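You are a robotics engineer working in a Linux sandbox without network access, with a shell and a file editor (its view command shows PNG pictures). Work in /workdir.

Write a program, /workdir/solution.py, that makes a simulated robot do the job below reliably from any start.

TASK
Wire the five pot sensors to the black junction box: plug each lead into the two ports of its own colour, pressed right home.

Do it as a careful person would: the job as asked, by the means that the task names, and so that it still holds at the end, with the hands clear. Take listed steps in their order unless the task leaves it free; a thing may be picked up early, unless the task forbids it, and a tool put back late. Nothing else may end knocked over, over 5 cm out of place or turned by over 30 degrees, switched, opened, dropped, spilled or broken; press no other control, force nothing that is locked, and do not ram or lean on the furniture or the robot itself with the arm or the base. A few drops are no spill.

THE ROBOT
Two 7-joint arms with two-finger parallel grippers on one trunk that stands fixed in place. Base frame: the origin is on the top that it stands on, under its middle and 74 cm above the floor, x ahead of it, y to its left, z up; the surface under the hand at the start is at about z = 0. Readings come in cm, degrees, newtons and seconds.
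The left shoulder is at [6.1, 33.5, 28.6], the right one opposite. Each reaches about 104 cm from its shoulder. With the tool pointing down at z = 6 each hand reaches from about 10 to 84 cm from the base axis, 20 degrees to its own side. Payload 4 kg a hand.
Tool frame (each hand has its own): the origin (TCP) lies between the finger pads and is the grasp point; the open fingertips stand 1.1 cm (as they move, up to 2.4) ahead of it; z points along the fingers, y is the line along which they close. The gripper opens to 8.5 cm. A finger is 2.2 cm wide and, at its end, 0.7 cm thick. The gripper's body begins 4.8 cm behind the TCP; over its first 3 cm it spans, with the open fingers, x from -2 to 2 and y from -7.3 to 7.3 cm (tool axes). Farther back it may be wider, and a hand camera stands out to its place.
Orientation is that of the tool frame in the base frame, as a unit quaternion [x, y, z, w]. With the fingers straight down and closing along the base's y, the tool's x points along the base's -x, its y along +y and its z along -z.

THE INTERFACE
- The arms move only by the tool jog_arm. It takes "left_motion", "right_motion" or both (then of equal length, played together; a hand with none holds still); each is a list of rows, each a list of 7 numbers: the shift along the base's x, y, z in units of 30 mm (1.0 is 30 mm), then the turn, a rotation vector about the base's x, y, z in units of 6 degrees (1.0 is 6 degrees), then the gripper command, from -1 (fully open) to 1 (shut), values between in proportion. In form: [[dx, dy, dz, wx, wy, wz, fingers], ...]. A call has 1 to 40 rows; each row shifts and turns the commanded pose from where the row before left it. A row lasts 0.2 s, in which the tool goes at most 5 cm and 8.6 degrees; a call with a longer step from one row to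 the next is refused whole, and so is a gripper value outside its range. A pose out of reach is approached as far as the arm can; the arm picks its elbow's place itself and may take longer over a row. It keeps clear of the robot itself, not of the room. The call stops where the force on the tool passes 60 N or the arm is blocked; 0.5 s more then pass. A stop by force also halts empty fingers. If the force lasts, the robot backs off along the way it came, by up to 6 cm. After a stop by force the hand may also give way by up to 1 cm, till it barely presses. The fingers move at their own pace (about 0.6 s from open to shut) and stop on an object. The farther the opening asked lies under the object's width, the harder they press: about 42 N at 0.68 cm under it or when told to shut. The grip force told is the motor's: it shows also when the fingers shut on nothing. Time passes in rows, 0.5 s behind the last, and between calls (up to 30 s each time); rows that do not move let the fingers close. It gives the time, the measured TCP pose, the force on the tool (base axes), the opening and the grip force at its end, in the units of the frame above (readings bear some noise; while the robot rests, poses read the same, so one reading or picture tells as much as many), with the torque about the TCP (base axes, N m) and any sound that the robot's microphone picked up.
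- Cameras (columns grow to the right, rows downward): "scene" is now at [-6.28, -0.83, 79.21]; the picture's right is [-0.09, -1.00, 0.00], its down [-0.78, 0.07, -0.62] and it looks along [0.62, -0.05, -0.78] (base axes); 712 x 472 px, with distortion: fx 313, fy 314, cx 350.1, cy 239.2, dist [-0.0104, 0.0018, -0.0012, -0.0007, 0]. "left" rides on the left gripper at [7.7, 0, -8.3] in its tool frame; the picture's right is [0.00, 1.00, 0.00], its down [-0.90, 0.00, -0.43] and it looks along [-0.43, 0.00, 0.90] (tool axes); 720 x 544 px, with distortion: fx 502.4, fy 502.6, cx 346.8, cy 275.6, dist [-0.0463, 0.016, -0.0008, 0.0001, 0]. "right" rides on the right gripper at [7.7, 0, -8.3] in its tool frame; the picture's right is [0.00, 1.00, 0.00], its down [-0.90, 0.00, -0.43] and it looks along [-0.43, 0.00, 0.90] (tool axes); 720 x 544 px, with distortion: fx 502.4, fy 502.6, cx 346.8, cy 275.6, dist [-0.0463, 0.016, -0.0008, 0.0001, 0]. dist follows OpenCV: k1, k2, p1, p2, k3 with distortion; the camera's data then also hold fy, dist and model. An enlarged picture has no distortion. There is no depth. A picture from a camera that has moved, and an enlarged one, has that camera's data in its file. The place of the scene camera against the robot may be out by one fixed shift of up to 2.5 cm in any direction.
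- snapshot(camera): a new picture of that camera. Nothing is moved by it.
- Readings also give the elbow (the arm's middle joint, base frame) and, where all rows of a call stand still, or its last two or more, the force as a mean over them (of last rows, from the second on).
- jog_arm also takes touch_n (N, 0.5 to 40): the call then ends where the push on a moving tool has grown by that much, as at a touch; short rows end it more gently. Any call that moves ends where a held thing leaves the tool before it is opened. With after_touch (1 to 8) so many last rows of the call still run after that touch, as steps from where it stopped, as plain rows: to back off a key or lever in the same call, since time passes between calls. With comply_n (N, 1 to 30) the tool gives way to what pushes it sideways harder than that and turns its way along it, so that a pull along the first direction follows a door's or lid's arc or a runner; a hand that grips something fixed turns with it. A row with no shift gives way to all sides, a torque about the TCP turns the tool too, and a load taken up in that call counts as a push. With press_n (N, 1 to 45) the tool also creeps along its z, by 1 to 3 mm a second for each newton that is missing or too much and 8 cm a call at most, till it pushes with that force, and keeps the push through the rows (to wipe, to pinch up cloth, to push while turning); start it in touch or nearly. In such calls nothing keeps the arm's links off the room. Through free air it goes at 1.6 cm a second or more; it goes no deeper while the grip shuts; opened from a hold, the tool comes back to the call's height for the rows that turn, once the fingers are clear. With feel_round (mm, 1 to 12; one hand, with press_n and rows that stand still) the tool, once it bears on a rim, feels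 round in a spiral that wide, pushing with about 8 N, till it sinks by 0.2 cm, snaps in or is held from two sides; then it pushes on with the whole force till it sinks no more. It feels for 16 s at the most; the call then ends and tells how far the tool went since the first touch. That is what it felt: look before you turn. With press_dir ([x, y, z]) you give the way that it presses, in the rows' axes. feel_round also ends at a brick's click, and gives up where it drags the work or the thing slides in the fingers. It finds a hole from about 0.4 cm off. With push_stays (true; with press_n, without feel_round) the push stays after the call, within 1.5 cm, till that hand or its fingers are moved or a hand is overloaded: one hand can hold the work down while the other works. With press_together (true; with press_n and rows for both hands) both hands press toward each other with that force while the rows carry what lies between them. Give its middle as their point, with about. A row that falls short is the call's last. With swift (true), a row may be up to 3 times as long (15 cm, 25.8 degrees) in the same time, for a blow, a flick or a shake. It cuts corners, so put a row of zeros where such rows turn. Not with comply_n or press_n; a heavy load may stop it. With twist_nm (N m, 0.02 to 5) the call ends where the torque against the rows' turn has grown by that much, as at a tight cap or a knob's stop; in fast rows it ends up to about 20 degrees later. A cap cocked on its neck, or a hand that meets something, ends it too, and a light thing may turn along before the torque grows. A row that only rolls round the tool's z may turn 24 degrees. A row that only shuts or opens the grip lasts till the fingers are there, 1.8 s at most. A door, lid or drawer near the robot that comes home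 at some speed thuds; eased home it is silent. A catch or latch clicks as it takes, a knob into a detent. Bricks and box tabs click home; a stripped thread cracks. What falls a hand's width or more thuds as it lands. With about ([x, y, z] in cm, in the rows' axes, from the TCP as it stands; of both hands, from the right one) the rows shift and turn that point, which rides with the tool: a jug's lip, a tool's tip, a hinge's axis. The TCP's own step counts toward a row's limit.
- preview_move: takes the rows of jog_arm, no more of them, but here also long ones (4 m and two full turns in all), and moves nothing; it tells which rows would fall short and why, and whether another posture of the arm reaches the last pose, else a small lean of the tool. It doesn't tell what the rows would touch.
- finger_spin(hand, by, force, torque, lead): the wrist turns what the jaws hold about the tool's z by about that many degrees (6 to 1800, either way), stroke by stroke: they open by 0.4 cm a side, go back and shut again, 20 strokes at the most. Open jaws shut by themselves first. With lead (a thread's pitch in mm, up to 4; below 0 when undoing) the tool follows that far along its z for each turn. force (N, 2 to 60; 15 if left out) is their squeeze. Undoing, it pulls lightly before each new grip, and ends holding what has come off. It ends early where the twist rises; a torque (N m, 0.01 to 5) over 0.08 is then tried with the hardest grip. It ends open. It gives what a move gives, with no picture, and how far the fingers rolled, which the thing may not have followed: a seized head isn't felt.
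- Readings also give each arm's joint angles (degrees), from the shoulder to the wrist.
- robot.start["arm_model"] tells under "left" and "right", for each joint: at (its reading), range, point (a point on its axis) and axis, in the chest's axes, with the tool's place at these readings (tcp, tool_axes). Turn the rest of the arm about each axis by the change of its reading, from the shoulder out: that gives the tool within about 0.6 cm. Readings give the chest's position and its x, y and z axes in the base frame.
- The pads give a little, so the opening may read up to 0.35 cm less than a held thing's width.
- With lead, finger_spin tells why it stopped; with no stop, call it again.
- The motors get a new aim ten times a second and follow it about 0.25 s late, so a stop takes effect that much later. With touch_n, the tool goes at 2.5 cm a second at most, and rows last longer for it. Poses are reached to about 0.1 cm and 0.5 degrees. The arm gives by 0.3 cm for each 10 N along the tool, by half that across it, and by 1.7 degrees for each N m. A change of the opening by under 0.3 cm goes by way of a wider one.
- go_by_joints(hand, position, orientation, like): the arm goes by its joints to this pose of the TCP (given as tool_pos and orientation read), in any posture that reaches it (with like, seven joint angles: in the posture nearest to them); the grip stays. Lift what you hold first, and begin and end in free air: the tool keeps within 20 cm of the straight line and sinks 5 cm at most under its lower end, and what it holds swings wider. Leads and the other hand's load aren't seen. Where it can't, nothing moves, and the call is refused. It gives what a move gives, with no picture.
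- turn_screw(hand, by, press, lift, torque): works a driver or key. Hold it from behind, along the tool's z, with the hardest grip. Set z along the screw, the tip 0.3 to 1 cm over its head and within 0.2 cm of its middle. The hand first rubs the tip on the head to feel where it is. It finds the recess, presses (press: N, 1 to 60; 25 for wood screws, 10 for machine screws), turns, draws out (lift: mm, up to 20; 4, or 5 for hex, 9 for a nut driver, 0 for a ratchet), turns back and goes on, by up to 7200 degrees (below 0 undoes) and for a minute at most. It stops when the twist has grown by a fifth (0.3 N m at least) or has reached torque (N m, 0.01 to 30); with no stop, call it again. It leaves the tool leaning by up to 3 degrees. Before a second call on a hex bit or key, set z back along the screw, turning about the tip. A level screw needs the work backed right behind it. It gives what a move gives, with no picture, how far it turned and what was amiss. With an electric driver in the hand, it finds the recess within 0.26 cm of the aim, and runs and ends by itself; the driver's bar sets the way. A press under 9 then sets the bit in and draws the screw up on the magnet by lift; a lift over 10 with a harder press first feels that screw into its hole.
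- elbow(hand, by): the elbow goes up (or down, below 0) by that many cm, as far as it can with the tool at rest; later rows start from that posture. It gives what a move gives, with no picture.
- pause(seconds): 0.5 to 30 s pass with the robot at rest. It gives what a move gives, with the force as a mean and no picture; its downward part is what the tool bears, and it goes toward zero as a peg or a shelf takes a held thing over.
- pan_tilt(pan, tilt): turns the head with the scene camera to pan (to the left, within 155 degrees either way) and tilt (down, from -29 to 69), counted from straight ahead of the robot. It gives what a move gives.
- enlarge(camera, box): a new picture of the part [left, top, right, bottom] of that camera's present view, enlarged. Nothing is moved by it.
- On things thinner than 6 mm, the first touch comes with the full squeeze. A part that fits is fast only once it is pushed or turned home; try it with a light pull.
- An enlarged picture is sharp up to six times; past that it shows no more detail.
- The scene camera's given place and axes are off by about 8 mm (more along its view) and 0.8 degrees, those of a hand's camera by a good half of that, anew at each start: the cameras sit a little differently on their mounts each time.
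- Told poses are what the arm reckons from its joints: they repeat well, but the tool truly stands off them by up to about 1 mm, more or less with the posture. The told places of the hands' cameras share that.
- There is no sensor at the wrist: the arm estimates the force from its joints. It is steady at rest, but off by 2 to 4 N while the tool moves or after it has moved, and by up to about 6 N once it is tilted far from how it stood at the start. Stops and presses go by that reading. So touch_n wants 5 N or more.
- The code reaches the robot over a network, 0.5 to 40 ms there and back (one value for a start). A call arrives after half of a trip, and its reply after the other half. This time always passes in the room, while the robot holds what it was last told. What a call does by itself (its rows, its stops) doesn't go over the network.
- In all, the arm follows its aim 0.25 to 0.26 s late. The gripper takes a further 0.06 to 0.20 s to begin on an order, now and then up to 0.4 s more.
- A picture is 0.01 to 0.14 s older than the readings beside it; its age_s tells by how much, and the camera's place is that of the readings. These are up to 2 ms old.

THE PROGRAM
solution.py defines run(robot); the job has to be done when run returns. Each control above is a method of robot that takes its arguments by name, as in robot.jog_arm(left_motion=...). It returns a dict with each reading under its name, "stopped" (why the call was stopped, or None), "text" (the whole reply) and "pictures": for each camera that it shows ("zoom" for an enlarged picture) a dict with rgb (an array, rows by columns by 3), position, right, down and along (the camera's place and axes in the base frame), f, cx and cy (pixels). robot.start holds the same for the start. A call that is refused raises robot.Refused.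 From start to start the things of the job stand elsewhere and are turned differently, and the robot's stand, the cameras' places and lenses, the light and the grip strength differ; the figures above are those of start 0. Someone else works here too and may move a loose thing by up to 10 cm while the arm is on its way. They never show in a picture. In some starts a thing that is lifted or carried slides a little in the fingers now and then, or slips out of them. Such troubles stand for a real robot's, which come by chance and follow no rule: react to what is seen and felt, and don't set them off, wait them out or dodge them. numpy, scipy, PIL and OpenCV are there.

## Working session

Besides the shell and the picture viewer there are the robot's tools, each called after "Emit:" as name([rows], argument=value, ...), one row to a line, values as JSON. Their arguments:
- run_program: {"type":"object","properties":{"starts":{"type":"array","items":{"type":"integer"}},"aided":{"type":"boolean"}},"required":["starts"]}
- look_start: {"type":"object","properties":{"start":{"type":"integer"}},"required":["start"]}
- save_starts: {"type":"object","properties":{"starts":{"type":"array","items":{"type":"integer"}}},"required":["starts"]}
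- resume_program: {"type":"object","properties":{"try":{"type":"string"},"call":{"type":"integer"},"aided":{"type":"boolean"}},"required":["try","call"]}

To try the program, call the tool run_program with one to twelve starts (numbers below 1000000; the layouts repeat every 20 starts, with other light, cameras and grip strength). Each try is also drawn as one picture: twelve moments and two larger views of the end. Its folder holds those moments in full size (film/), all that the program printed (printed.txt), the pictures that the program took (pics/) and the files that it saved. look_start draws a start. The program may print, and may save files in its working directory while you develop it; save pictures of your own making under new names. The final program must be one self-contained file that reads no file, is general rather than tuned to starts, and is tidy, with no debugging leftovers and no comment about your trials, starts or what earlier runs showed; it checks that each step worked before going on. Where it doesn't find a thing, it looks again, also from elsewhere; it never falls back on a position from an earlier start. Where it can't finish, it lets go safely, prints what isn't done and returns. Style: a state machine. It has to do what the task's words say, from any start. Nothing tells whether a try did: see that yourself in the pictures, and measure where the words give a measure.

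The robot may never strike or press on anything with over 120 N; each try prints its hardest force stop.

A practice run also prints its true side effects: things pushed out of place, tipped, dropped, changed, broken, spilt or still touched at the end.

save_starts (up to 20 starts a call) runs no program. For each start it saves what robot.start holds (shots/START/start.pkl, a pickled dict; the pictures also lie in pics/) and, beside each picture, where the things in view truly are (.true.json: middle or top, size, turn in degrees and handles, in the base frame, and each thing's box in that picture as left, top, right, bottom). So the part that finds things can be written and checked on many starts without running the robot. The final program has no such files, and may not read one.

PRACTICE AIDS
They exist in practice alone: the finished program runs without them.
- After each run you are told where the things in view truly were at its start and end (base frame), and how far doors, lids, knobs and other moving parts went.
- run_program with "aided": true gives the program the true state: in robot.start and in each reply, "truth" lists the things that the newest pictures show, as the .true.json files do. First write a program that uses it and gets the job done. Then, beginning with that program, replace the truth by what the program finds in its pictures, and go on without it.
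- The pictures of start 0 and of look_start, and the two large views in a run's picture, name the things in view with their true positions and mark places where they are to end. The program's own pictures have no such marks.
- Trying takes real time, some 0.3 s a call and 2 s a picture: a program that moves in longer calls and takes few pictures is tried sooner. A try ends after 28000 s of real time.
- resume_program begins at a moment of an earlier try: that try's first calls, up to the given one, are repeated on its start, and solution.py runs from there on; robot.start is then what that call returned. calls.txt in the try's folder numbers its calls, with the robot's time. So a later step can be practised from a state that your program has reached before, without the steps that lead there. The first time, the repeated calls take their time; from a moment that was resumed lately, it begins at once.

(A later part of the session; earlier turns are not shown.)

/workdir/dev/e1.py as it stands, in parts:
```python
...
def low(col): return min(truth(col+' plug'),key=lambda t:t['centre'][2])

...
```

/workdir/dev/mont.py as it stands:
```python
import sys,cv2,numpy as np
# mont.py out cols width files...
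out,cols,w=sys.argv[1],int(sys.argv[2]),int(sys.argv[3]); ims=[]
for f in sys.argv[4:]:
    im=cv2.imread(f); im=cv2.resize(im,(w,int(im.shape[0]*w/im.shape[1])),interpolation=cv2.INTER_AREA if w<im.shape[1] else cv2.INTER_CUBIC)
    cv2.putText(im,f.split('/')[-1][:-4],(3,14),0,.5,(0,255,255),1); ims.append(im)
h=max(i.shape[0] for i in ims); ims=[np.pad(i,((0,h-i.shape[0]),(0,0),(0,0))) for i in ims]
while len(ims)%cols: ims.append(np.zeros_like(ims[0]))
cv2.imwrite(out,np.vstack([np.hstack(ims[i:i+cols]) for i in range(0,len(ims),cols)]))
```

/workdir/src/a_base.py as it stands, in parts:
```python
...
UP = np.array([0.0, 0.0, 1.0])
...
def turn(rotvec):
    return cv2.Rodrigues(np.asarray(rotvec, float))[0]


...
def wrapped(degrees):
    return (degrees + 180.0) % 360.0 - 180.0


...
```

View /workdir/view/a.png

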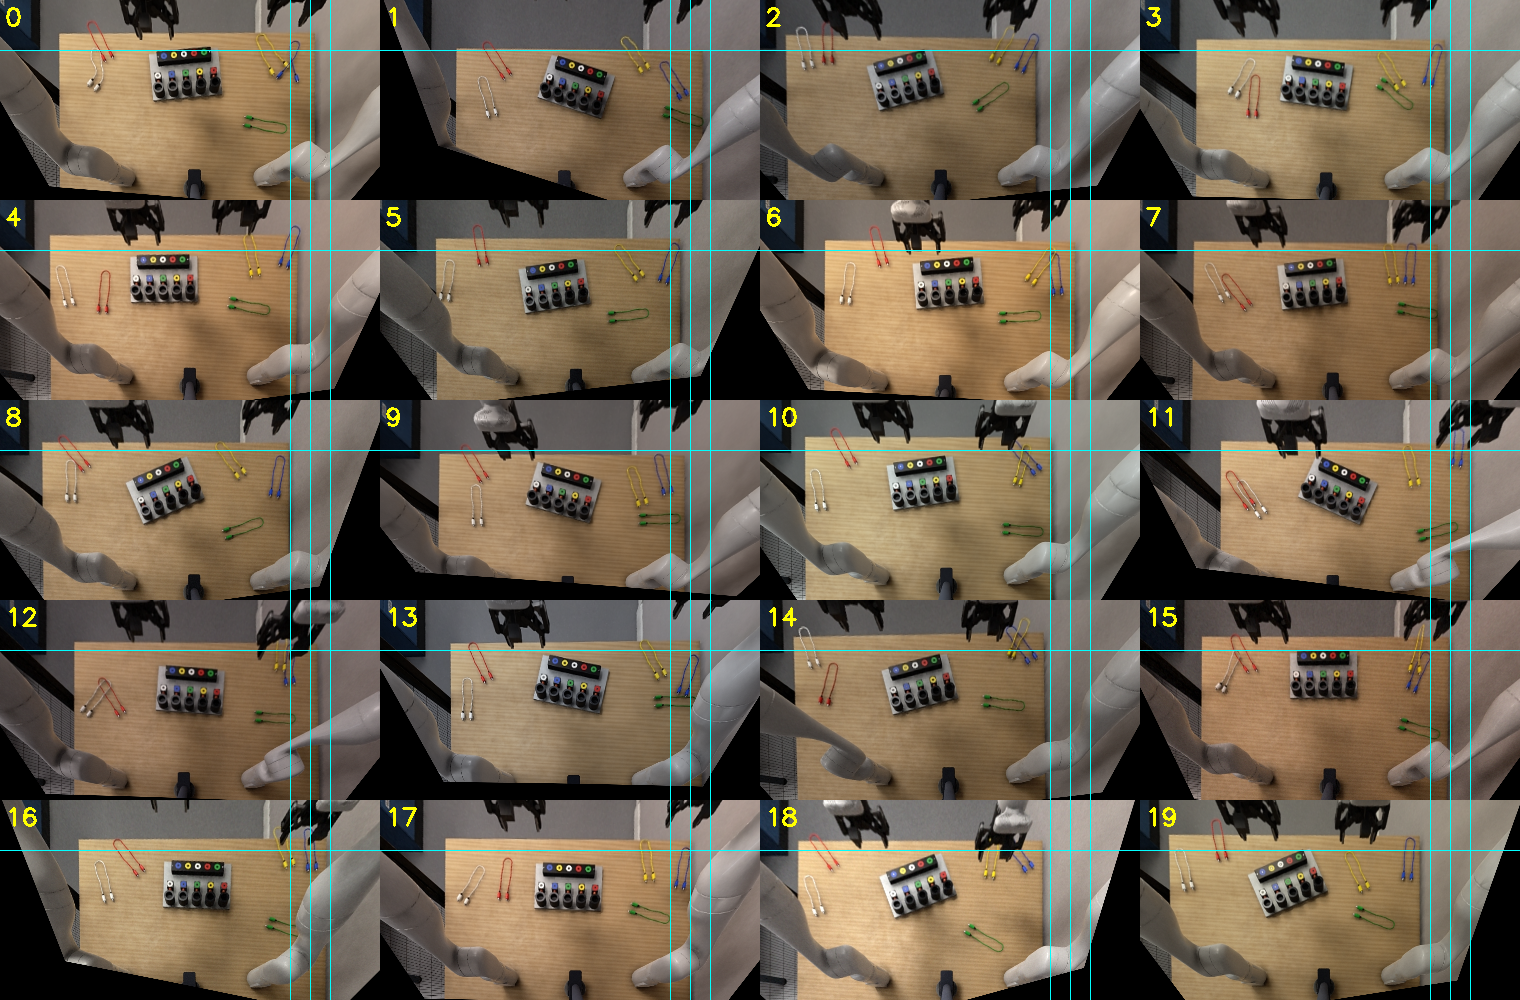

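View /workdir/runs/008_start4/film.png

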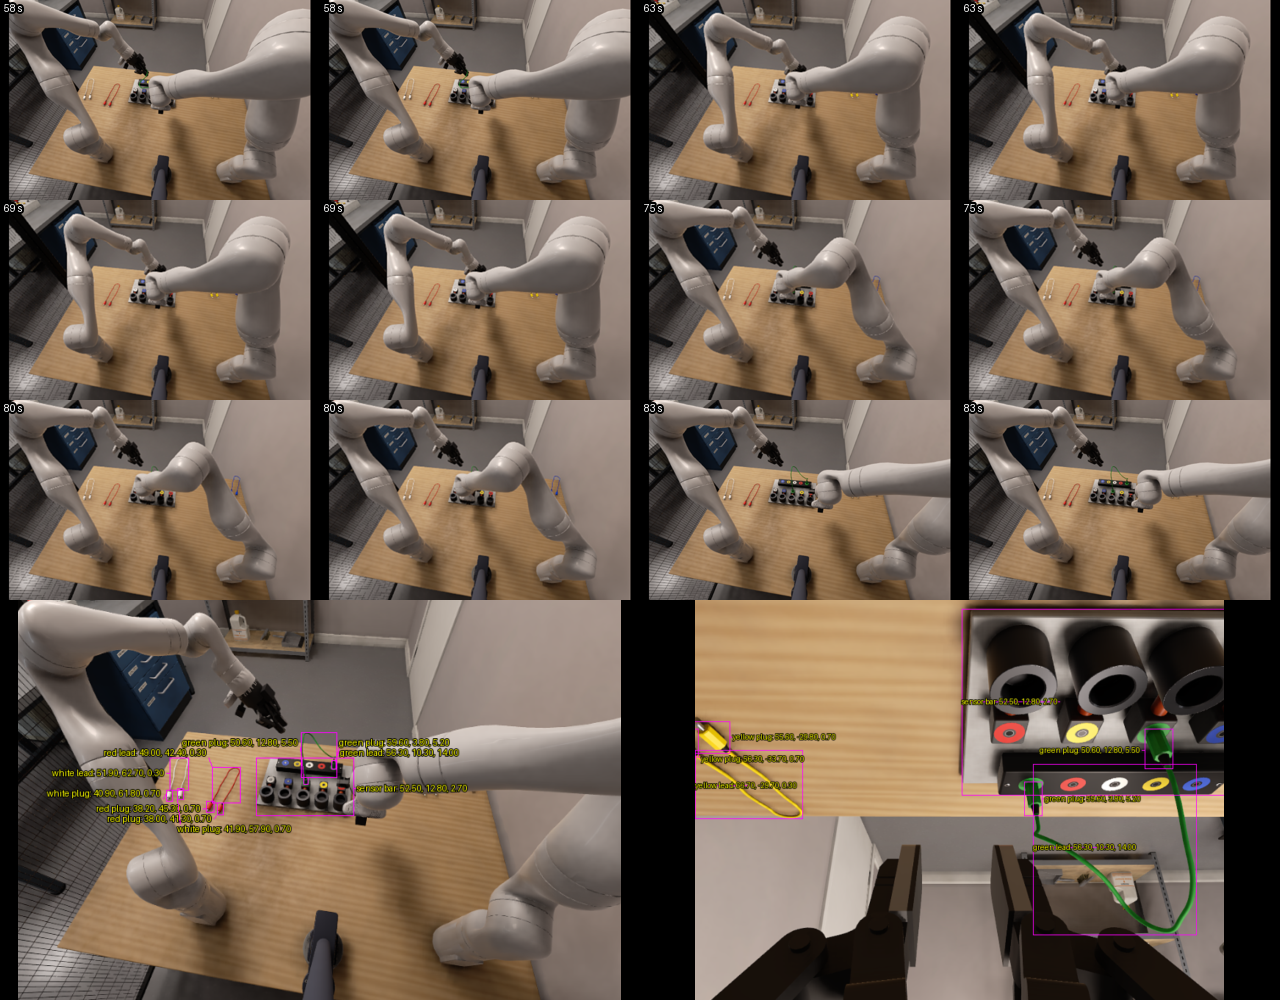

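Emit:
save_starts(starts=[20,21,22,23,24,25,26,27,28,29,30,31,32,33,34,35,36,37,38,39])

```text
shots/20: start.pkl, pics/000_scene.true.json, pics/000_right.true.json, pics/000_left.true.json
shots/21: start.pkl, pics/000_scene.true.json, pics/000_right.true.json, pics/000_left.true.json
shots/22: start.pkl, pics/000_scene.true.json, pics/000_right.true.json, pics/000_left.true.json
shots/23: start.pkl, pics/000_scene.true.json, pics/000_right.true.json, pics/000_left.true.json
shots/24: start.pkl, pics/000_scene.true.json, pics/000_right.true.json, pics/000_left.true.json
shots/25: start.pkl, pics/000_scene.true.json, pics/000_right.true.json, pics/000_left.true.json
shots/26: start.pkl, pics/000_scene.true.json, pics/000_right.true.json, pics/000_left.true.json
shots/27: start.pkl, pics/000_scene.true.json, pics/000_right.true.json, pics/000_left.true.json
shots/28: start.pkl, pics/000_scene.true.json, pics/000_right.true.json, pics/000_left.true.json
shots/29: start.pkl, pics/000_scene.true.json, pics/000_right.true.json, pics/000_left.true.json
shots/30: start.pkl, pics/000_scene.true.json, pics/000_right.true.json, pics/000_left.true.json
shots/31: start.pkl, pics/000_scene.true.json, pics/000_right.true.json, pics/000_left.true.json
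shots/32: start.pkl, pics/000_scene.true.json, pics/000_right.true.json, pics/000_left.true.json
shots/33: start.pkl, pics/000_scene.true.json, pics/000_right.true.json, pics/000_left.true.json
shots/34: start.pkl, pics/000_scene.true.json, pics/000_right.true.json, pics/000_left.true.json
shots/35: start.pkl, pics/000_scene.true.json, pics/000_right.true.json, pics/000_left.true.json
shots/36: start.pkl, pics/000_scene.true.json, pics/000_right.true.json, pics/000_left.true.json
shots/37: start.pkl, pics/000_scene.true.json, pics/000_right.true.json, pics/000_left.true.json
shots/38: start.pkl, pics/000_scene.true.json, pics/000_right.true.json, pics/000_left.true.json
shots/39: start.pkl, pics/000_scene.true.json, pics/000_right.true.json, pics/000_left.true.json
```

```bash
cd /workdir; python -c "
import pickle,numpy as np
s=pickle.load(open('shots/0/start.pkl','rb'))
print(s.keys()); print(s['arm_model']['right'])
for k,c in s['pictures'].items(): print(k,{a:b for a,b in c.items() if a!='rgb'})
for i in range(20):
    s=pickle.load(open(f'shots/{i}/start.pkl','rb')); print(i,s['left_tool_pos'],s['right_tool_pos'],s['right_elbow'],s['chest position'],s['head pan, tilt'],np.round(s['pictures']['scene']['position'],1),round(s['pictures']['scene']['f']),round(s['pictures']['left']['f']))
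"; python dev/mont.py view/a.png 4 380 runs/006_start4/pics/*.png; ls runs/006_start4/pics/*.png | wc -l
```

```text
dict_keys(['stopped', 'text', 'time', 'left_tool_pos', 'left_orientation', 'left_wrist_force', 'left_torque', 'left_width', 'left_finger_force', 'left_joint angles', 'left_elbow', 'right_tool_pos', 'right_orientation', 'right_wrist_force', 'right_torque', 'right_width', 'right_finger_force', 'right_joint angles', 'right_elbow', 'chest position', 'chest axes', 'head pan, tilt', 'pictures', 'arm_model'])
{'at': [-37.62, 37.21, -80.65, 88.71, 36.8, 85.35, 135.84], 'range': [[-175.0, 175.0], [-126.0, 126.0], [-175.0, 175.0], [2.0, 145.0], [-175.0, 175.0], [-117.0, 117.0], [-175.0, 175.0]], 'point': [[6.0, -33.0, -12.83], [5.67, -33.43, 0.0], [15.36, -41.7, 16.76], [25.1, -49.08, 33.89], [39.68, -34.22, 32.6], [47.25, -26.86, 31.75], [47.25, -26.84, 15.0]], 'axis': [[0.0, 0.0, 1.0], [0.6105, 0.7921, 0.0], [-0.479, 0.3692, -0.7964], [-0.5232, 0.6084, 0.5967], [-0.7154, -0.6941, 0.0803], [-0.6963, 0.7177, -0.0004], [-0.0009, -0.0002, 1.0]], 'slides': [False, False, False, False, False, False, False], 'tcp': [47.26, -26.84, 0.8], 'tool_axes': [[-1.0, 0.0005, -0.0009], [0.0005, 1.0, 0.0002], [0.0009, 0.0002, -1.0]]}
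scene {'position': array([-6.28, -0.83, 79.21]), 'right': array([-0.0859, -0.9963,  0.    ]), 'down': array([-0.7803,  0.0672, -0.6218]), 'along': array([ 0.6195, -0.0534, -0.7831]), 'f': 313.0, 'cx': 350.1, 'cy': 239.2, 'fy': 314.0, 'dist': array([-0.0104,  0.0018, -0.0012, -0.0007,  0.    ]), 'model': 'radial', 'age_s': 0.092}
right {'position': array([ 39.62, -26.83,  37.71]), 'right': array([1.1e-03, 1.0e+00, 6.0e-04]), 'down': array([ 0.9029, -0.0013,  0.4299]), 'along': array([ 4.299e-01,  1.000e-04, -9.029e-01]), 'f': 502.4, 'cx': 346.8, 'cy': 275.6, 'fy': 502.6, 'dist': array([-0.0463,  0.016 , -0.0008,  0.0001,  0.    ]), 'model': 'radial', 'age_s': 0.099}
left {'position': array([36.56, 11.91, 36.79]), 'right': array([ 0.001,  1.   , -0.   ]), 'down': array([ 9.036e-01, -8.000e-04,  4.284e-01]), 'along': array([ 4.284e-01, -5.000e-04, -9.036e-01]), 'f': 502.4, 'cx': 346.8, 'cy': 275.6, 'fy': 502.6, 'dist': array([-0.0463,  0.016 , -0.0008,  0.0001,  0.    ]), 'model': 'radial', 'age_s': 0.1}
0 [44.36, 11.94, 28.51] [47.27, -26.84, 29.38] [25.09, -49.12, 62.5] [-0.0, 0.0, 28.58] [-4.9, 51.5] [-6.3 -0.8 79.2] 313 502
1 [54.24, 2.57, 33.12] [45.66, -29.55, 34.76] [20.4, -48.3, 65.11] [-0.03, -0.01, 28.57] [-17.9, 47.6] [-6.2 -3.2 79.9] 299 502
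2 [40.69, 21.43, 34.01] [50.17, -20.86, 27.73] [26.11, -40.09, 64.91] [-0.01, -0.0, 28.57] [6.7, 52.3] [-6.4  1.1 79.1] 308 502
3 [42.23, 18.25, 34.1] [49.26, -22.99, 30.32] [25.6, -43.49, 64.31] [-0.01, -0.0, 28.58] [-1.7, 53.3] [-6.5 -0.3 78.9] 328 502
4 [43.45, 15.05, 28.75] [44.07, -13.08, 31.24] [21.0, -33.7, 67.9] [0.01, 0.01, 28.59] [8.1, 55.1] [-6.8  1.3 78.6] 315 502
5 [43.2, 15.66, 35.62] [48.0, -25.57, 31.19] [21.98, -42.9, 66.18] [0.02, -0.01, 28.56] [6.8, 52.8] [-6.5  1.1 79. ] 362 502
6 [45.51, 6.59, 26.22] [53.79, -28.37, 25.75] [28.6, -46.6, 61.4] [0.0, 0.01, 28.59] [-3.4, 51.4] [-6.2 -0.6 79.2] 313 502
7 [49.41, 22.53, 24.78] [48.37, -24.81, 28.06] [25.02, -45.31, 64.1] [0.02, 0.0, 28.57] [-0.3, 51.4] [-6.2 -0.  79.2] 285 502
8 [41.76, 19.24, 32.4] [50.27, -20.62, 28.24] [25.9, -39.6, 65.1] [-0.02, 0.0, 28.58] [8.2, 57.2] [-7.2  1.3 78.3] 363 502
9 [43.17, 15.78, 28.66] [47.2, -26.87, 34.09] [22.42, -46.39, 65.0] [-0.02, 0.01, 28.59] [-4.2, 43.6] [-5.2 -0.8 80.6] 278 502
10 [43.04, 16.18, 29.89] [42.94, -16.41, 27.68] [19.98, -35.8, 68.21] [0.01, 0.0, 28.59] [2.0, 55.1] [-6.8  0.3 78.6] 312 502
11 [36.59, 9.0, 35.14] [41.59, -35.05, 33.37] [18.08, -55.9, 61.81] [-0.0, 0.01, 28.59] [-7.2, 48.7] [-5.9 -1.3 79.7] 332 502
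12 [44.76, 10.23, 31.04] [36.67, -27.74, 34.19] [15.61, -51.1, 65.3] [-0.01, -0.02, 28.6] [-2.0, 51.1] [-6.2 -0.3 79.3] 306 502
13 [43.81, 14.02, 30.38] [52.82, -35.99, 29.78] [24.5, -23.0, 65.0] [-0.01, -0.0, 28.59] [-1.0, 51.3] [-6.2 -0.2 79.2] 376 502
14 [40.19, 22.38, 35.67] [44.48, -11.77, 28.09] [21.81, -31.98, 67.61] [-0.0, 0.01, 28.58] [7.3, 54.0] [-6.7  1.2 78.8] 293 502
15 [42.32, 17.99, 30.52] [45.93, -29.11, 28.04] [24.38, -52.01, 61.41] [0.03, -0.0, 28.57] [-4.6, 56.5] [-7.  -0.7 78.4] 329 502
16 [54.13, 4.82, 30.66] [47.58, -36.02, 26.75] [20.61, -22.59, 66.71] [0.0, 0.01, 28.58] [-11.4, 50.4] [-6.3 -2.  79.4] 347 502
17 [43.07, 16.16, 34.62] [54.23, -35.22, 25.97] [26.3, -22.5, 63.88] [0.0, -0.0, 28.58] [-1.6, 51.9] [-6.3 -0.3 79.2] 302 502
18 [47.82, 25.78, 24.87] [43.01, -16.28, 24.92] [21.0, -35.21, 67.79] [0.0, 0.01, 28.56] [15.6, 54.9] [-7.1  2.5 78.6] 328 502
19 [42.19, 18.37, 31.2] [44.6, -11.22, 27.92] [22.39, -31.79, 67.3] [-0.01, -0.0, 28.57] [9.2, 56.2] [-7.1  1.4 78.4] 368 502
27
```

View /workdir/view/a.png

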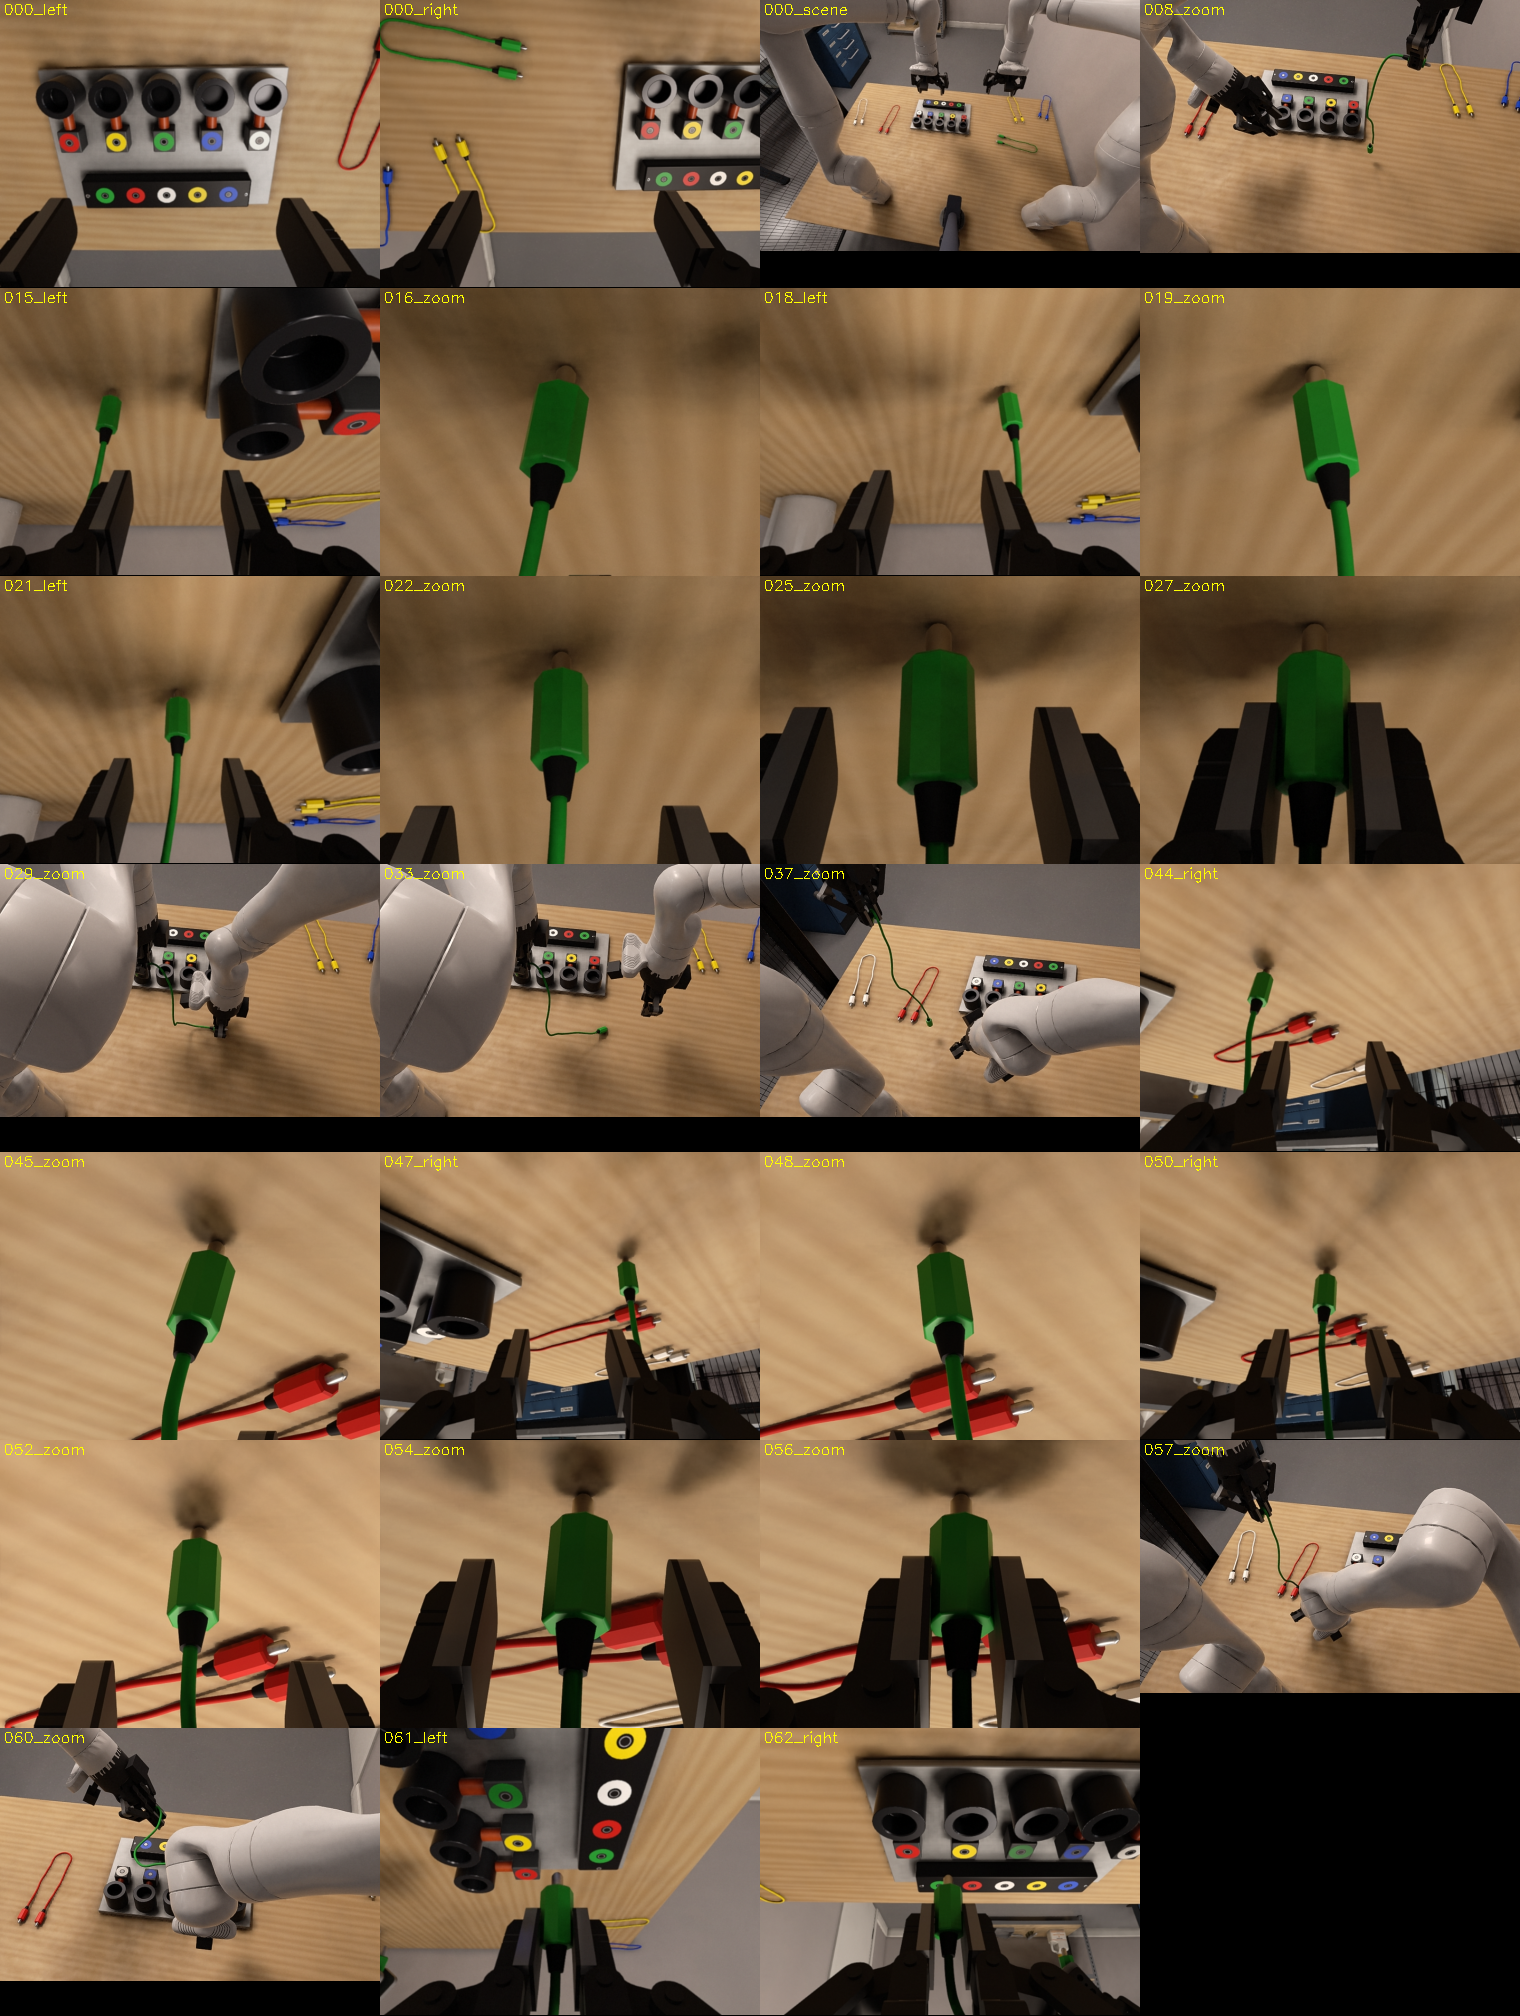

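```bash
cd /workdir; cat runs/006_start4/pics/021_left.json; echo; cat runs/006_start4/pics/022_zoom.json; echo;  cat runs/006_start4/pics/008_zoom.json; echo; cat runs/006_start4/pics/000_scene.json; echo; python -c "
import pickle,numpy as np,json
for i in (0,20,2,22,11,31):
    s=pickle.load(open(f'shots/{i}/start.pkl','rb')); t=json.load(open(f'shots/{i}/pics/000_scene.true.json'))
    print(i,s['left_tool_pos'],s['right_tool_pos'],s['head pan, tilt'],s['pictures']['scene']['rgb'].shape,s['pictures']['left']['rgb'].shape,round(s['pictures']['scene']['f']),round(s['pictures']['left']['f']),[(x['centre'],x['yaw']) for x in t['things'] if x['name'] in('sensor bar','blue plug')])
"
cat > src/d_view.py <<'EOF'


# --------------------------------------------------------------------------- pictures

class View:
    """A picture with its camera. `mount` is how far the camera truly sits off its told place."""

    def __init__(self, picture, camera, mount):
        self.picture, self.camera, self.mount = picture, camera, mount
        self.rgb = picture["rgb"]
        told = np.column_stack([picture[k] for k in ("right", "down", "along")])
        self.position = picture["position"] + told @ mount[:3]
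        self.axes = told @ turn(mount[3:])
        self.focal = np.array([picture["f"], picture.get("fy", picture["f"])], float)
        self.centre = np.array([picture["cx"], picture["cy"]], float)
        self.size = np.array(self.rgb.shape[1::-1])

    def mounted(self, mount):
        return View(self.picture, self.camera, mount)

    def project(self, points):
        local = (points - self.position) @ self.axes
        depth = np.maximum(local[..., 2], 1e-3)
        x, y = np.clip(local[..., 0] / depth, -4, 4), np.clip(local[..., 1] / depth, -4, 4)
        if self.picture.get("dist") is not None:
            k1, k2, p1, p2, k3 = self.picture["dist"]
            r2 = np.minimum(x * x + y * y, 2.5)
            gain = 1 + r2 * (k1 + r2 * (k2 + r2 * k3))
            x, y = (x * gain + 2 * p1 * x * y + p2 * (r2 + 2 * x * x),
                    y * gain + 2 * p2 * x * y + p1 * (r2 + 2 * y * y))
        return np.stack([x, y], -1) * self.focal + self.centre

    def shows(self, points, border=1):
        pixels = self.project(points)
        return np.all((pixels >= border) & (pixels <= self.size - 1 - border), axis=-1)

    def scale(self, point):
        """Pixels to a centimetre at that point."""
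        return self.focal[0] / max((point - self.position) @ self.axes[:, 2], 1.0)

    def sample(self, points, layer=None):
        """The picture's colours, or a layer's values, where the points appear."""
        return pick_out(self.rgb.astype(np.float32) if layer is None else layer, self.project(points))


def pick_out(layer, pixels):
    flat = pixels.reshape(-1, 2).astype(np.float32)
    rows = np.pad(flat, ((0, -len(flat) % 512), (0, 0))).reshape(-1, 512, 2)
    values = cv2.remap(layer, rows, None, cv2.INTER_LINEAR, borderMode=cv2.BORDER_REPLICATE)
    return values.reshape(-1, *layer.shape[2:])[:len(flat)].reshape(pixels.shape[:-1] + layer.shape[2:])


def level_grid(low, high, step, z):
    """Points of a level plane, rows along x and columns along y."""
    x, y = np.meshgrid(np.arange(low[0], high[0], step), np.arange(low[1], high[1], step), indexing="ij")
    return np.stack([x, y, np.full_like(x, z)], -1)


def ring(count):
    a = np.arange(count) * 2 * np.pi / count
    return np.stack([np.cos(a), np.sin(a), np.zeros(count)], -1)


def tint(rgb):
    """Colour without brightness: the three channels' logarithms less their mean."""
    logs = np.log(np.asarray(rgb, np.float32) + 8)
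    return logs - logs.mean(-1, keepdims=True)
EOF
cat > src/e_board.py <<'EOF'


# --------------------------------------------------------------------------- the sensor board

PORTS = np.array([[-1.87, 6.49 * k, 4.0] for k in range(-2, 3)] + [[7.04, 4.66 * k, 3.8] for k in range(-2, 3)])
DISC_RADIUS = 1.385


class Board:
    """The board's place; its x runs from the pots to the junction box. Ports 0-4 are sensors', 5-9 the box's."""

    def __init__(self, x, y, yaw):
        self.origin, self.yaw = np.array([x, y, 0.0]), yaw
        self.axes = turn(UP * np.radians(yaw))
        self.ports = self.origin + PORTS @ self.axes.T

    def distance(self, points, height=5.5):
        """How far points are from the box that holds the board up to that height."""
        local = (points - self.origin) @ self.axes
        return np.linalg.norm(np.maximum(np.abs(local) - [11, 16.5, height], 0), axis=-1)


def find_board(view):
    """The place where ten bright discs on a dark ground best match the ports, and the strength of the match."""
    step = 0.25
    grid = level_grid((15, -45), (85, 55), step, 3.9)
    bright = np.log(view.sample(grid).max(-1) + 8) * view.shows(grid)
    radius = np.hypot(*np.mgrid[-9:10, -9:10]) * step
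    disc, ground = (radius > 0.5) & (radius < 1.15), (radius > 1.6) & (radius < 2.05)
    spots = cv2.filter2D(bright.astype(np.float32), -1, disc / disc.sum() - ground / ground.sum())
    spots = np.pad(np.clip(spots, -0.3, 0.6), 80)
    best = (-1.0, None)
    for yaw in np.arange(-90, 90, 1.5):
        offsets = np.rint(Board(0, 0, yaw).ports[:, :2] / step).astype(int) + 80
        match = sum(spots[i:i + grid.shape[0], j:j + grid.shape[1]] for i, j in offsets) / len(PORTS)
        if match.max() > best[0]:
            best = (float(match.max()), Board(*grid.reshape(-1, 3)[match.argmax(), :2], yaw))
    return best[::-1]


def disc_centre(view, guess, slack):
    """The middle of the coloured disc within `slack` of a guess, from its rim; None if that is not seen."""
    spokes = ring(48)
    if not view.shows(guess + 1.5 * spokes).all():
        return None
    bright = view.rgb.max(2).astype(np.float32)
    for reach in (slack, 0.3):
        radii = np.arange(max(DISC_RADIUS - reach - 0.1, 0.3), DISC_RADIUS + reach + 0.1, 0.02)
        profile = view.sample(guess + spokes[:, None] * radii[:, None], bright)
        fall = profile[:, :-6] - profile[:, 6:]
        near = np.abs(np.arange(fall.shape[1]) - fall.argmax(1)[:, None]) < 8
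        weight = np.maximum(fall - 0.5 * fall.max(1, keepdims=True), 0) * near + 1e-9
        rim = spokes[:, :2] * (weight @ radii[3:-3] / weight.sum(1))[:, None]
        fit = least_squares(lambda c: np.linalg.norm(rim - c[:2], axis=1) - c[2], [0, 0, DISC_RADIUS],
                            loss="cauchy", f_scale=0.04)
        guess = guess + [fit.x[0], fit.x[1], 0]
    on_rim = (np.abs(fit.fun) < 0.07) & (fall.max(1) > 4)
    return guess if on_rim.mean() > 0.7 and abs(fit.x[2] - DISC_RADIUS) < 0.12 else None


def right_edge(view):
    """The y at which the wooden top ends on the right, where the wall stands."""
    grid = level_grid((15, -95), (68, -25), 0.25, 0.0)
    colour = tint(view.sample(grid))
    warmth = np.where(view.shows(grid), colour[..., 0] - colour[..., 2], np.nan)
    warmth = np.nanpercentile(np.vstack([warmth, np.zeros(warmth.shape[1])]), 75, axis=0)
    rise = np.convolve(warmth, np.r_[np.ones(12), -np.ones(12)] / 12, "valid")
    return grid[0, 12 + rise.argmax(), 1], rise.max()
EOF
cat > dev/load.py <<'EOF'
import glob,pickle,json,sys,time
for _f in sorted(glob.glob('/workdir/src/*.py')): exec(compile(open(_f).read(),_f,'exec'))
np.set_printoptions(precision=2, suppress=True, linewidth=170)
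def shot(i):
    return pickle.load(open(f'/workdir/shots/{i}/start.pkl','rb')), json.load(open(f'/workdir/shots/{i}/pics/000_scene.true.json'))['things']
def named(T,n): return [t for t in T if t['name']==n]
def tile(ims,cols,path='/workdir/view/a.png',w=None):
    if w: ims=[cv2.resize(i,(w,int(i.shape[0]*w/i.shape[1])),interpolation=cv2.INTER_AREA) for i in ims]
    h=max(i.shape[0] for i in ims); W=max(i.shape[1] for i in ims); ims=[np.pad(i,((0,h-i.shape[0]),(0,W-i.shape[1]),(0,0))) for i in ims]
    while len(ims)%cols: ims.append(np.zeros_like(ims[0]))
    cv2.imwrite(path,np.vstack([np.hstack(ims[i:i+cols]) for i in range(0,len(ims),cols)])[:,:,::-1])
EOF
cat > dev/t2.py <<'EOF'
from load import *
ims=[]
for i in range(40):
    s,T=shot(i); v=View(s['pictures']['scene'],'scene',np.zeros(6)); t=time.time()
    b,sc=find_board(v); tb=named(T,'sensor bar')[0]; e=right_edge(v)
    print(i,b.origin-tb['centre'],round(wrapped(2*(b.yaw-tb['yaw']+90))/2,1),round(sc,2),'edge',np.array(e),'%.2fs'%(time.time()-t))
    g=level_grid((10,-90),(80,-20),.5,0); im=v.sample(g).astype(np.uint8); im[::4,int((e[0]+90)*2)]=(0,255,255); ims.append(im[::-1,::-1])
tile(ims,10)
EOF
python dev/t2.py
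```

```text
{"position": [34.88, 12.82, 10.6], "right": [1.0, -0.0029, -0.0086], "down": [0.0061, -0.4949, 0.8689], "along": [-0.0068, -0.869, -0.4949], "f": 502.4, "cx": 346.8, "cy": 275.6, "fy": 502.6, "dist": [-0.0463, 0.016, -0.0008, 0.0001, 0], "model": "radial", "age_s": 0.03}
{"position": [34.87, 12.82, 10.6], "right": [1.0, -0.0024, -0.0082], "down": [0.0059, -0.4948, 0.869], "along": [-0.0062, -0.8691, -0.4948], "f": 1132.0, "cx": 362.9, "cy": 278.8, "age_s": 0.023}
{"position": [-6.85, 1.3, 78.62], "right": [0.1405, -0.9901, 0.0], "down": [-0.8118, -0.1152, -0.5725], "along": [0.5668, 0.0804, -0.8199], "f": 624.0, "cx": 336.7, "cy": 234.1, "age_s": 0.03}
{"position": [-6.85, 1.3, 78.62], "right": [0.1405, -0.9901, 0.0], "down": [-0.8118, -0.1152, -0.5725], "along": [0.5668, 0.0804, -0.8199], "f": 315.0, "cx": 350.1, "cy": 239.2, "fy": 316.0, "dist": [-0.0104, 0.0018, -0.0012, -0.0007, 0], "model": "radial", "age_s": 0.022}
0 [44.36, 11.94, 28.51] [47.27, -26.84, 29.38] [-4.9, 51.5] (472, 712, 3) (544, 720, 3) 313 502 [([52.5, -48.7, 0.7], -57.0), ([54.0, -40.6, 0.8], 139.0), ([54.3, 4.0, 2.7], 95.0)]
20 [44.09, 13.03, 28.54] [47.83, -25.83, 26.74] [4.2, 56.7] (472, 712, 3) (544, 720, 3) 308 502 [([52.5, -48.7, 0.7], -57.0), ([54.0, -40.6, 0.8], 139.0), ([54.3, 4.0, 2.7], 95.0)]
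2 [40.69, 21.43, 34.01] [50.17, -20.86, 27.73] [6.7, 52.3] (472, 712, 3) (544, 720, 3) 308 502 [([59.0, -41.6, 0.7], 65.0), ([60.8, -38.0, 0.7], 65.0), ([53.0, 17.0, 2.7], 105.0)]
22 [46.69, 27.9, 33.19] [44.07, -13.21, 27.69] [4.7, 51.9] (472, 712, 3) (544, 720, 3) 317 502 [([59.0, -41.6, 0.7], 65.0), ([60.8, -38.0, 0.7], 65.0), ([53.0, 17.0, 2.7], 105.0)]
11 [36.59, 9.0, 35.14] [41.59, -35.05, 33.37] [-7.2, 48.7] (472, 712, 3) (544, 720, 3) 332 502 [([64.4, -63.3, 0.7], 72.0), ([64.9, -59.3, 0.7], 75.0), ([50.5, -2.6, 2.7], 66.0)]
31 [54.15, 5.0, 28.13] [37.3, -26.85, 33.44] [-5.1, 54.4] (472, 712, 3) (544, 720, 3) 383 502 [([64.4, -63.3, 0.7], 72.0), ([64.9, -59.3, 0.7], 75.0), ([50.5, -2.6, 2.7], 66.0)]
0 [ 2.95 -1.5  -2.7 ] 1.0 0.54 edge [-62.     0.43] 0.14s
1 [ 0.5  1.9 -2.7] 0.0 0.58 edge [-66.     0.44] 0.13s
2 [ 1.5  5.  -2.7] 0.0 0.53 edge [-42.5    0.43] 0.11s
3 [ 0.05  1.55 -2.7 ] 0.5 0.55 edge [-57.     0.43] 0.11s
4 [ 2.   0.2 -2.7] -1.0 0.54 edge [-53.25   0.43] 0.12s
5 [ 1.05 -2.35 -2.7 ] 0.0 0.56 edge [-54.75   0.44] 0.12s
6 [-0.65  1.9  -2.7 ] -0.5 0.53 edge [-62.     0.43] 0.11s
7 [-0.85 -1.25 -2.7 ] -1.0 0.49 edge [-53.5    0.44] 0.11s
8 [-1.15 -1.3  -2.7 ] 1.0 0.55 edge [-49.     0.45] 0.11s
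9 [-1.85  1.   -2.7 ] -0.5 0.57 edge [-57.     0.43] 0.11s
10 [ 1.8  2.2 -2.7] -0.5 0.54 edge [-50.75   0.42] 0.11s
11 [-1.   -1.15 -2.7 ] 0.0 0.59 edge [-69.25   0.41] 0.11s
12 [-0.55  3.2  -2.7 ] -0.5 0.54 edge [-63.75   0.44] 0.12s
13 [-1.05 -1.   -2.7 ] 1.0 0.6 edge [-64.75   0.35] 0.11s
14 [ 2.35  1.9  -2.7 ] 2.0 0.55 edge [-47.     0.44] 0.12s
15 [ 1.5 -0.2 -2.7] -1.0 0.55 edge [-58.75   0.44] 0.11s
16 [ 0.2   0.45 -2.7 ] 0.5 0.56 edge [-57.25   0.37] 0.11s
17 [ 0.55 -2.4  -2.7 ] -1.0 0.55 edge [-60.     0.41] 0.11s
18 [ 0.25  1.8  -2.7 ] 0.0 0.49 edge [-46.     0.43] 0.11s
19 [ 2.1  3.9 -2.7] -0.5 0.55 edge [-44.5    0.43] 0.12s
20 [ 2.45  2.   -2.7 ] 1.0 0.49 edge [-57.25   0.4 ] 0.11s
21 [-1.75  0.65 -2.7 ] 0.0 0.58 edge [-59.25   0.42] 0.12s
22 [-1.5  0.5 -2.7] 0.0 0.52 edge [-47.5    0.45] 0.11s
23 [-2.95 -1.7  -2.7 ] 0.5 0.56 edge [-59.25   0.48] 0.12s
24 [ 1.75 -1.55 -2.7 ] -1.0 0.57 edge [-55.     0.46] 0.11s
25 [ 0.05 -0.6  -2.7 ] 0.0 0.53 edge [-53.75   0.43] 0.12s
26 [-0.15 -0.1  -2.7 ] -0.5 0.52 edge [-63.5    0.42] 0.12s
27 [-0.6  1.5 -2.7] 0.5 0.53 edge [-51.25   0.46] 0.11s
28 [-2.15  1.95 -2.7 ] -0.5 0.52 edge [-45.     0.44] 0.11s
29 [-0.1  2.  -2.7] 1.0 0.57 edge [-56.5    0.42] 0.12s
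30 [-0.95  1.2  -2.7 ] 1.0 0.51 edge [-51.75   0.42] 0.11s
31 [-2.25  0.35 -2.7 ] 0.0 0.6 edge [-68.25   0.46] 0.12s
32 [ 0.45 -1.55 -2.7 ] -0.5 0.58 edge [-56.25   0.38] 0.11s
33 [-2.3  -1.75 -2.7 ] 1.0 0.57 edge [-65.25   0.47] 0.11s
34 [ 0.6 -0.6 -2.7] 0.5 0.51 edge [-49.75   0.4 ] 0.11s
35 [-0.25 -1.2  -2.7 ] -1.0 0.56 edge [-58.75   0.48] 0.11s
36 [ 1.7   0.95 -2.7 ] -1.0 0.56 edge [-60.     0.27] 0.12s
37 [ 3.3 -0.4 -2.7] 0.5 0.53 edge [-58.5    0.41] 0.11s
38 [ 3.5  -0.45 -2.7 ] -1.5 0.51 edge [-48.25   0.42] 0.12s
39 [-0.9  0.9 -2.7] -0.5 0.59 edge [-47.25   0.43] 0.11s
```

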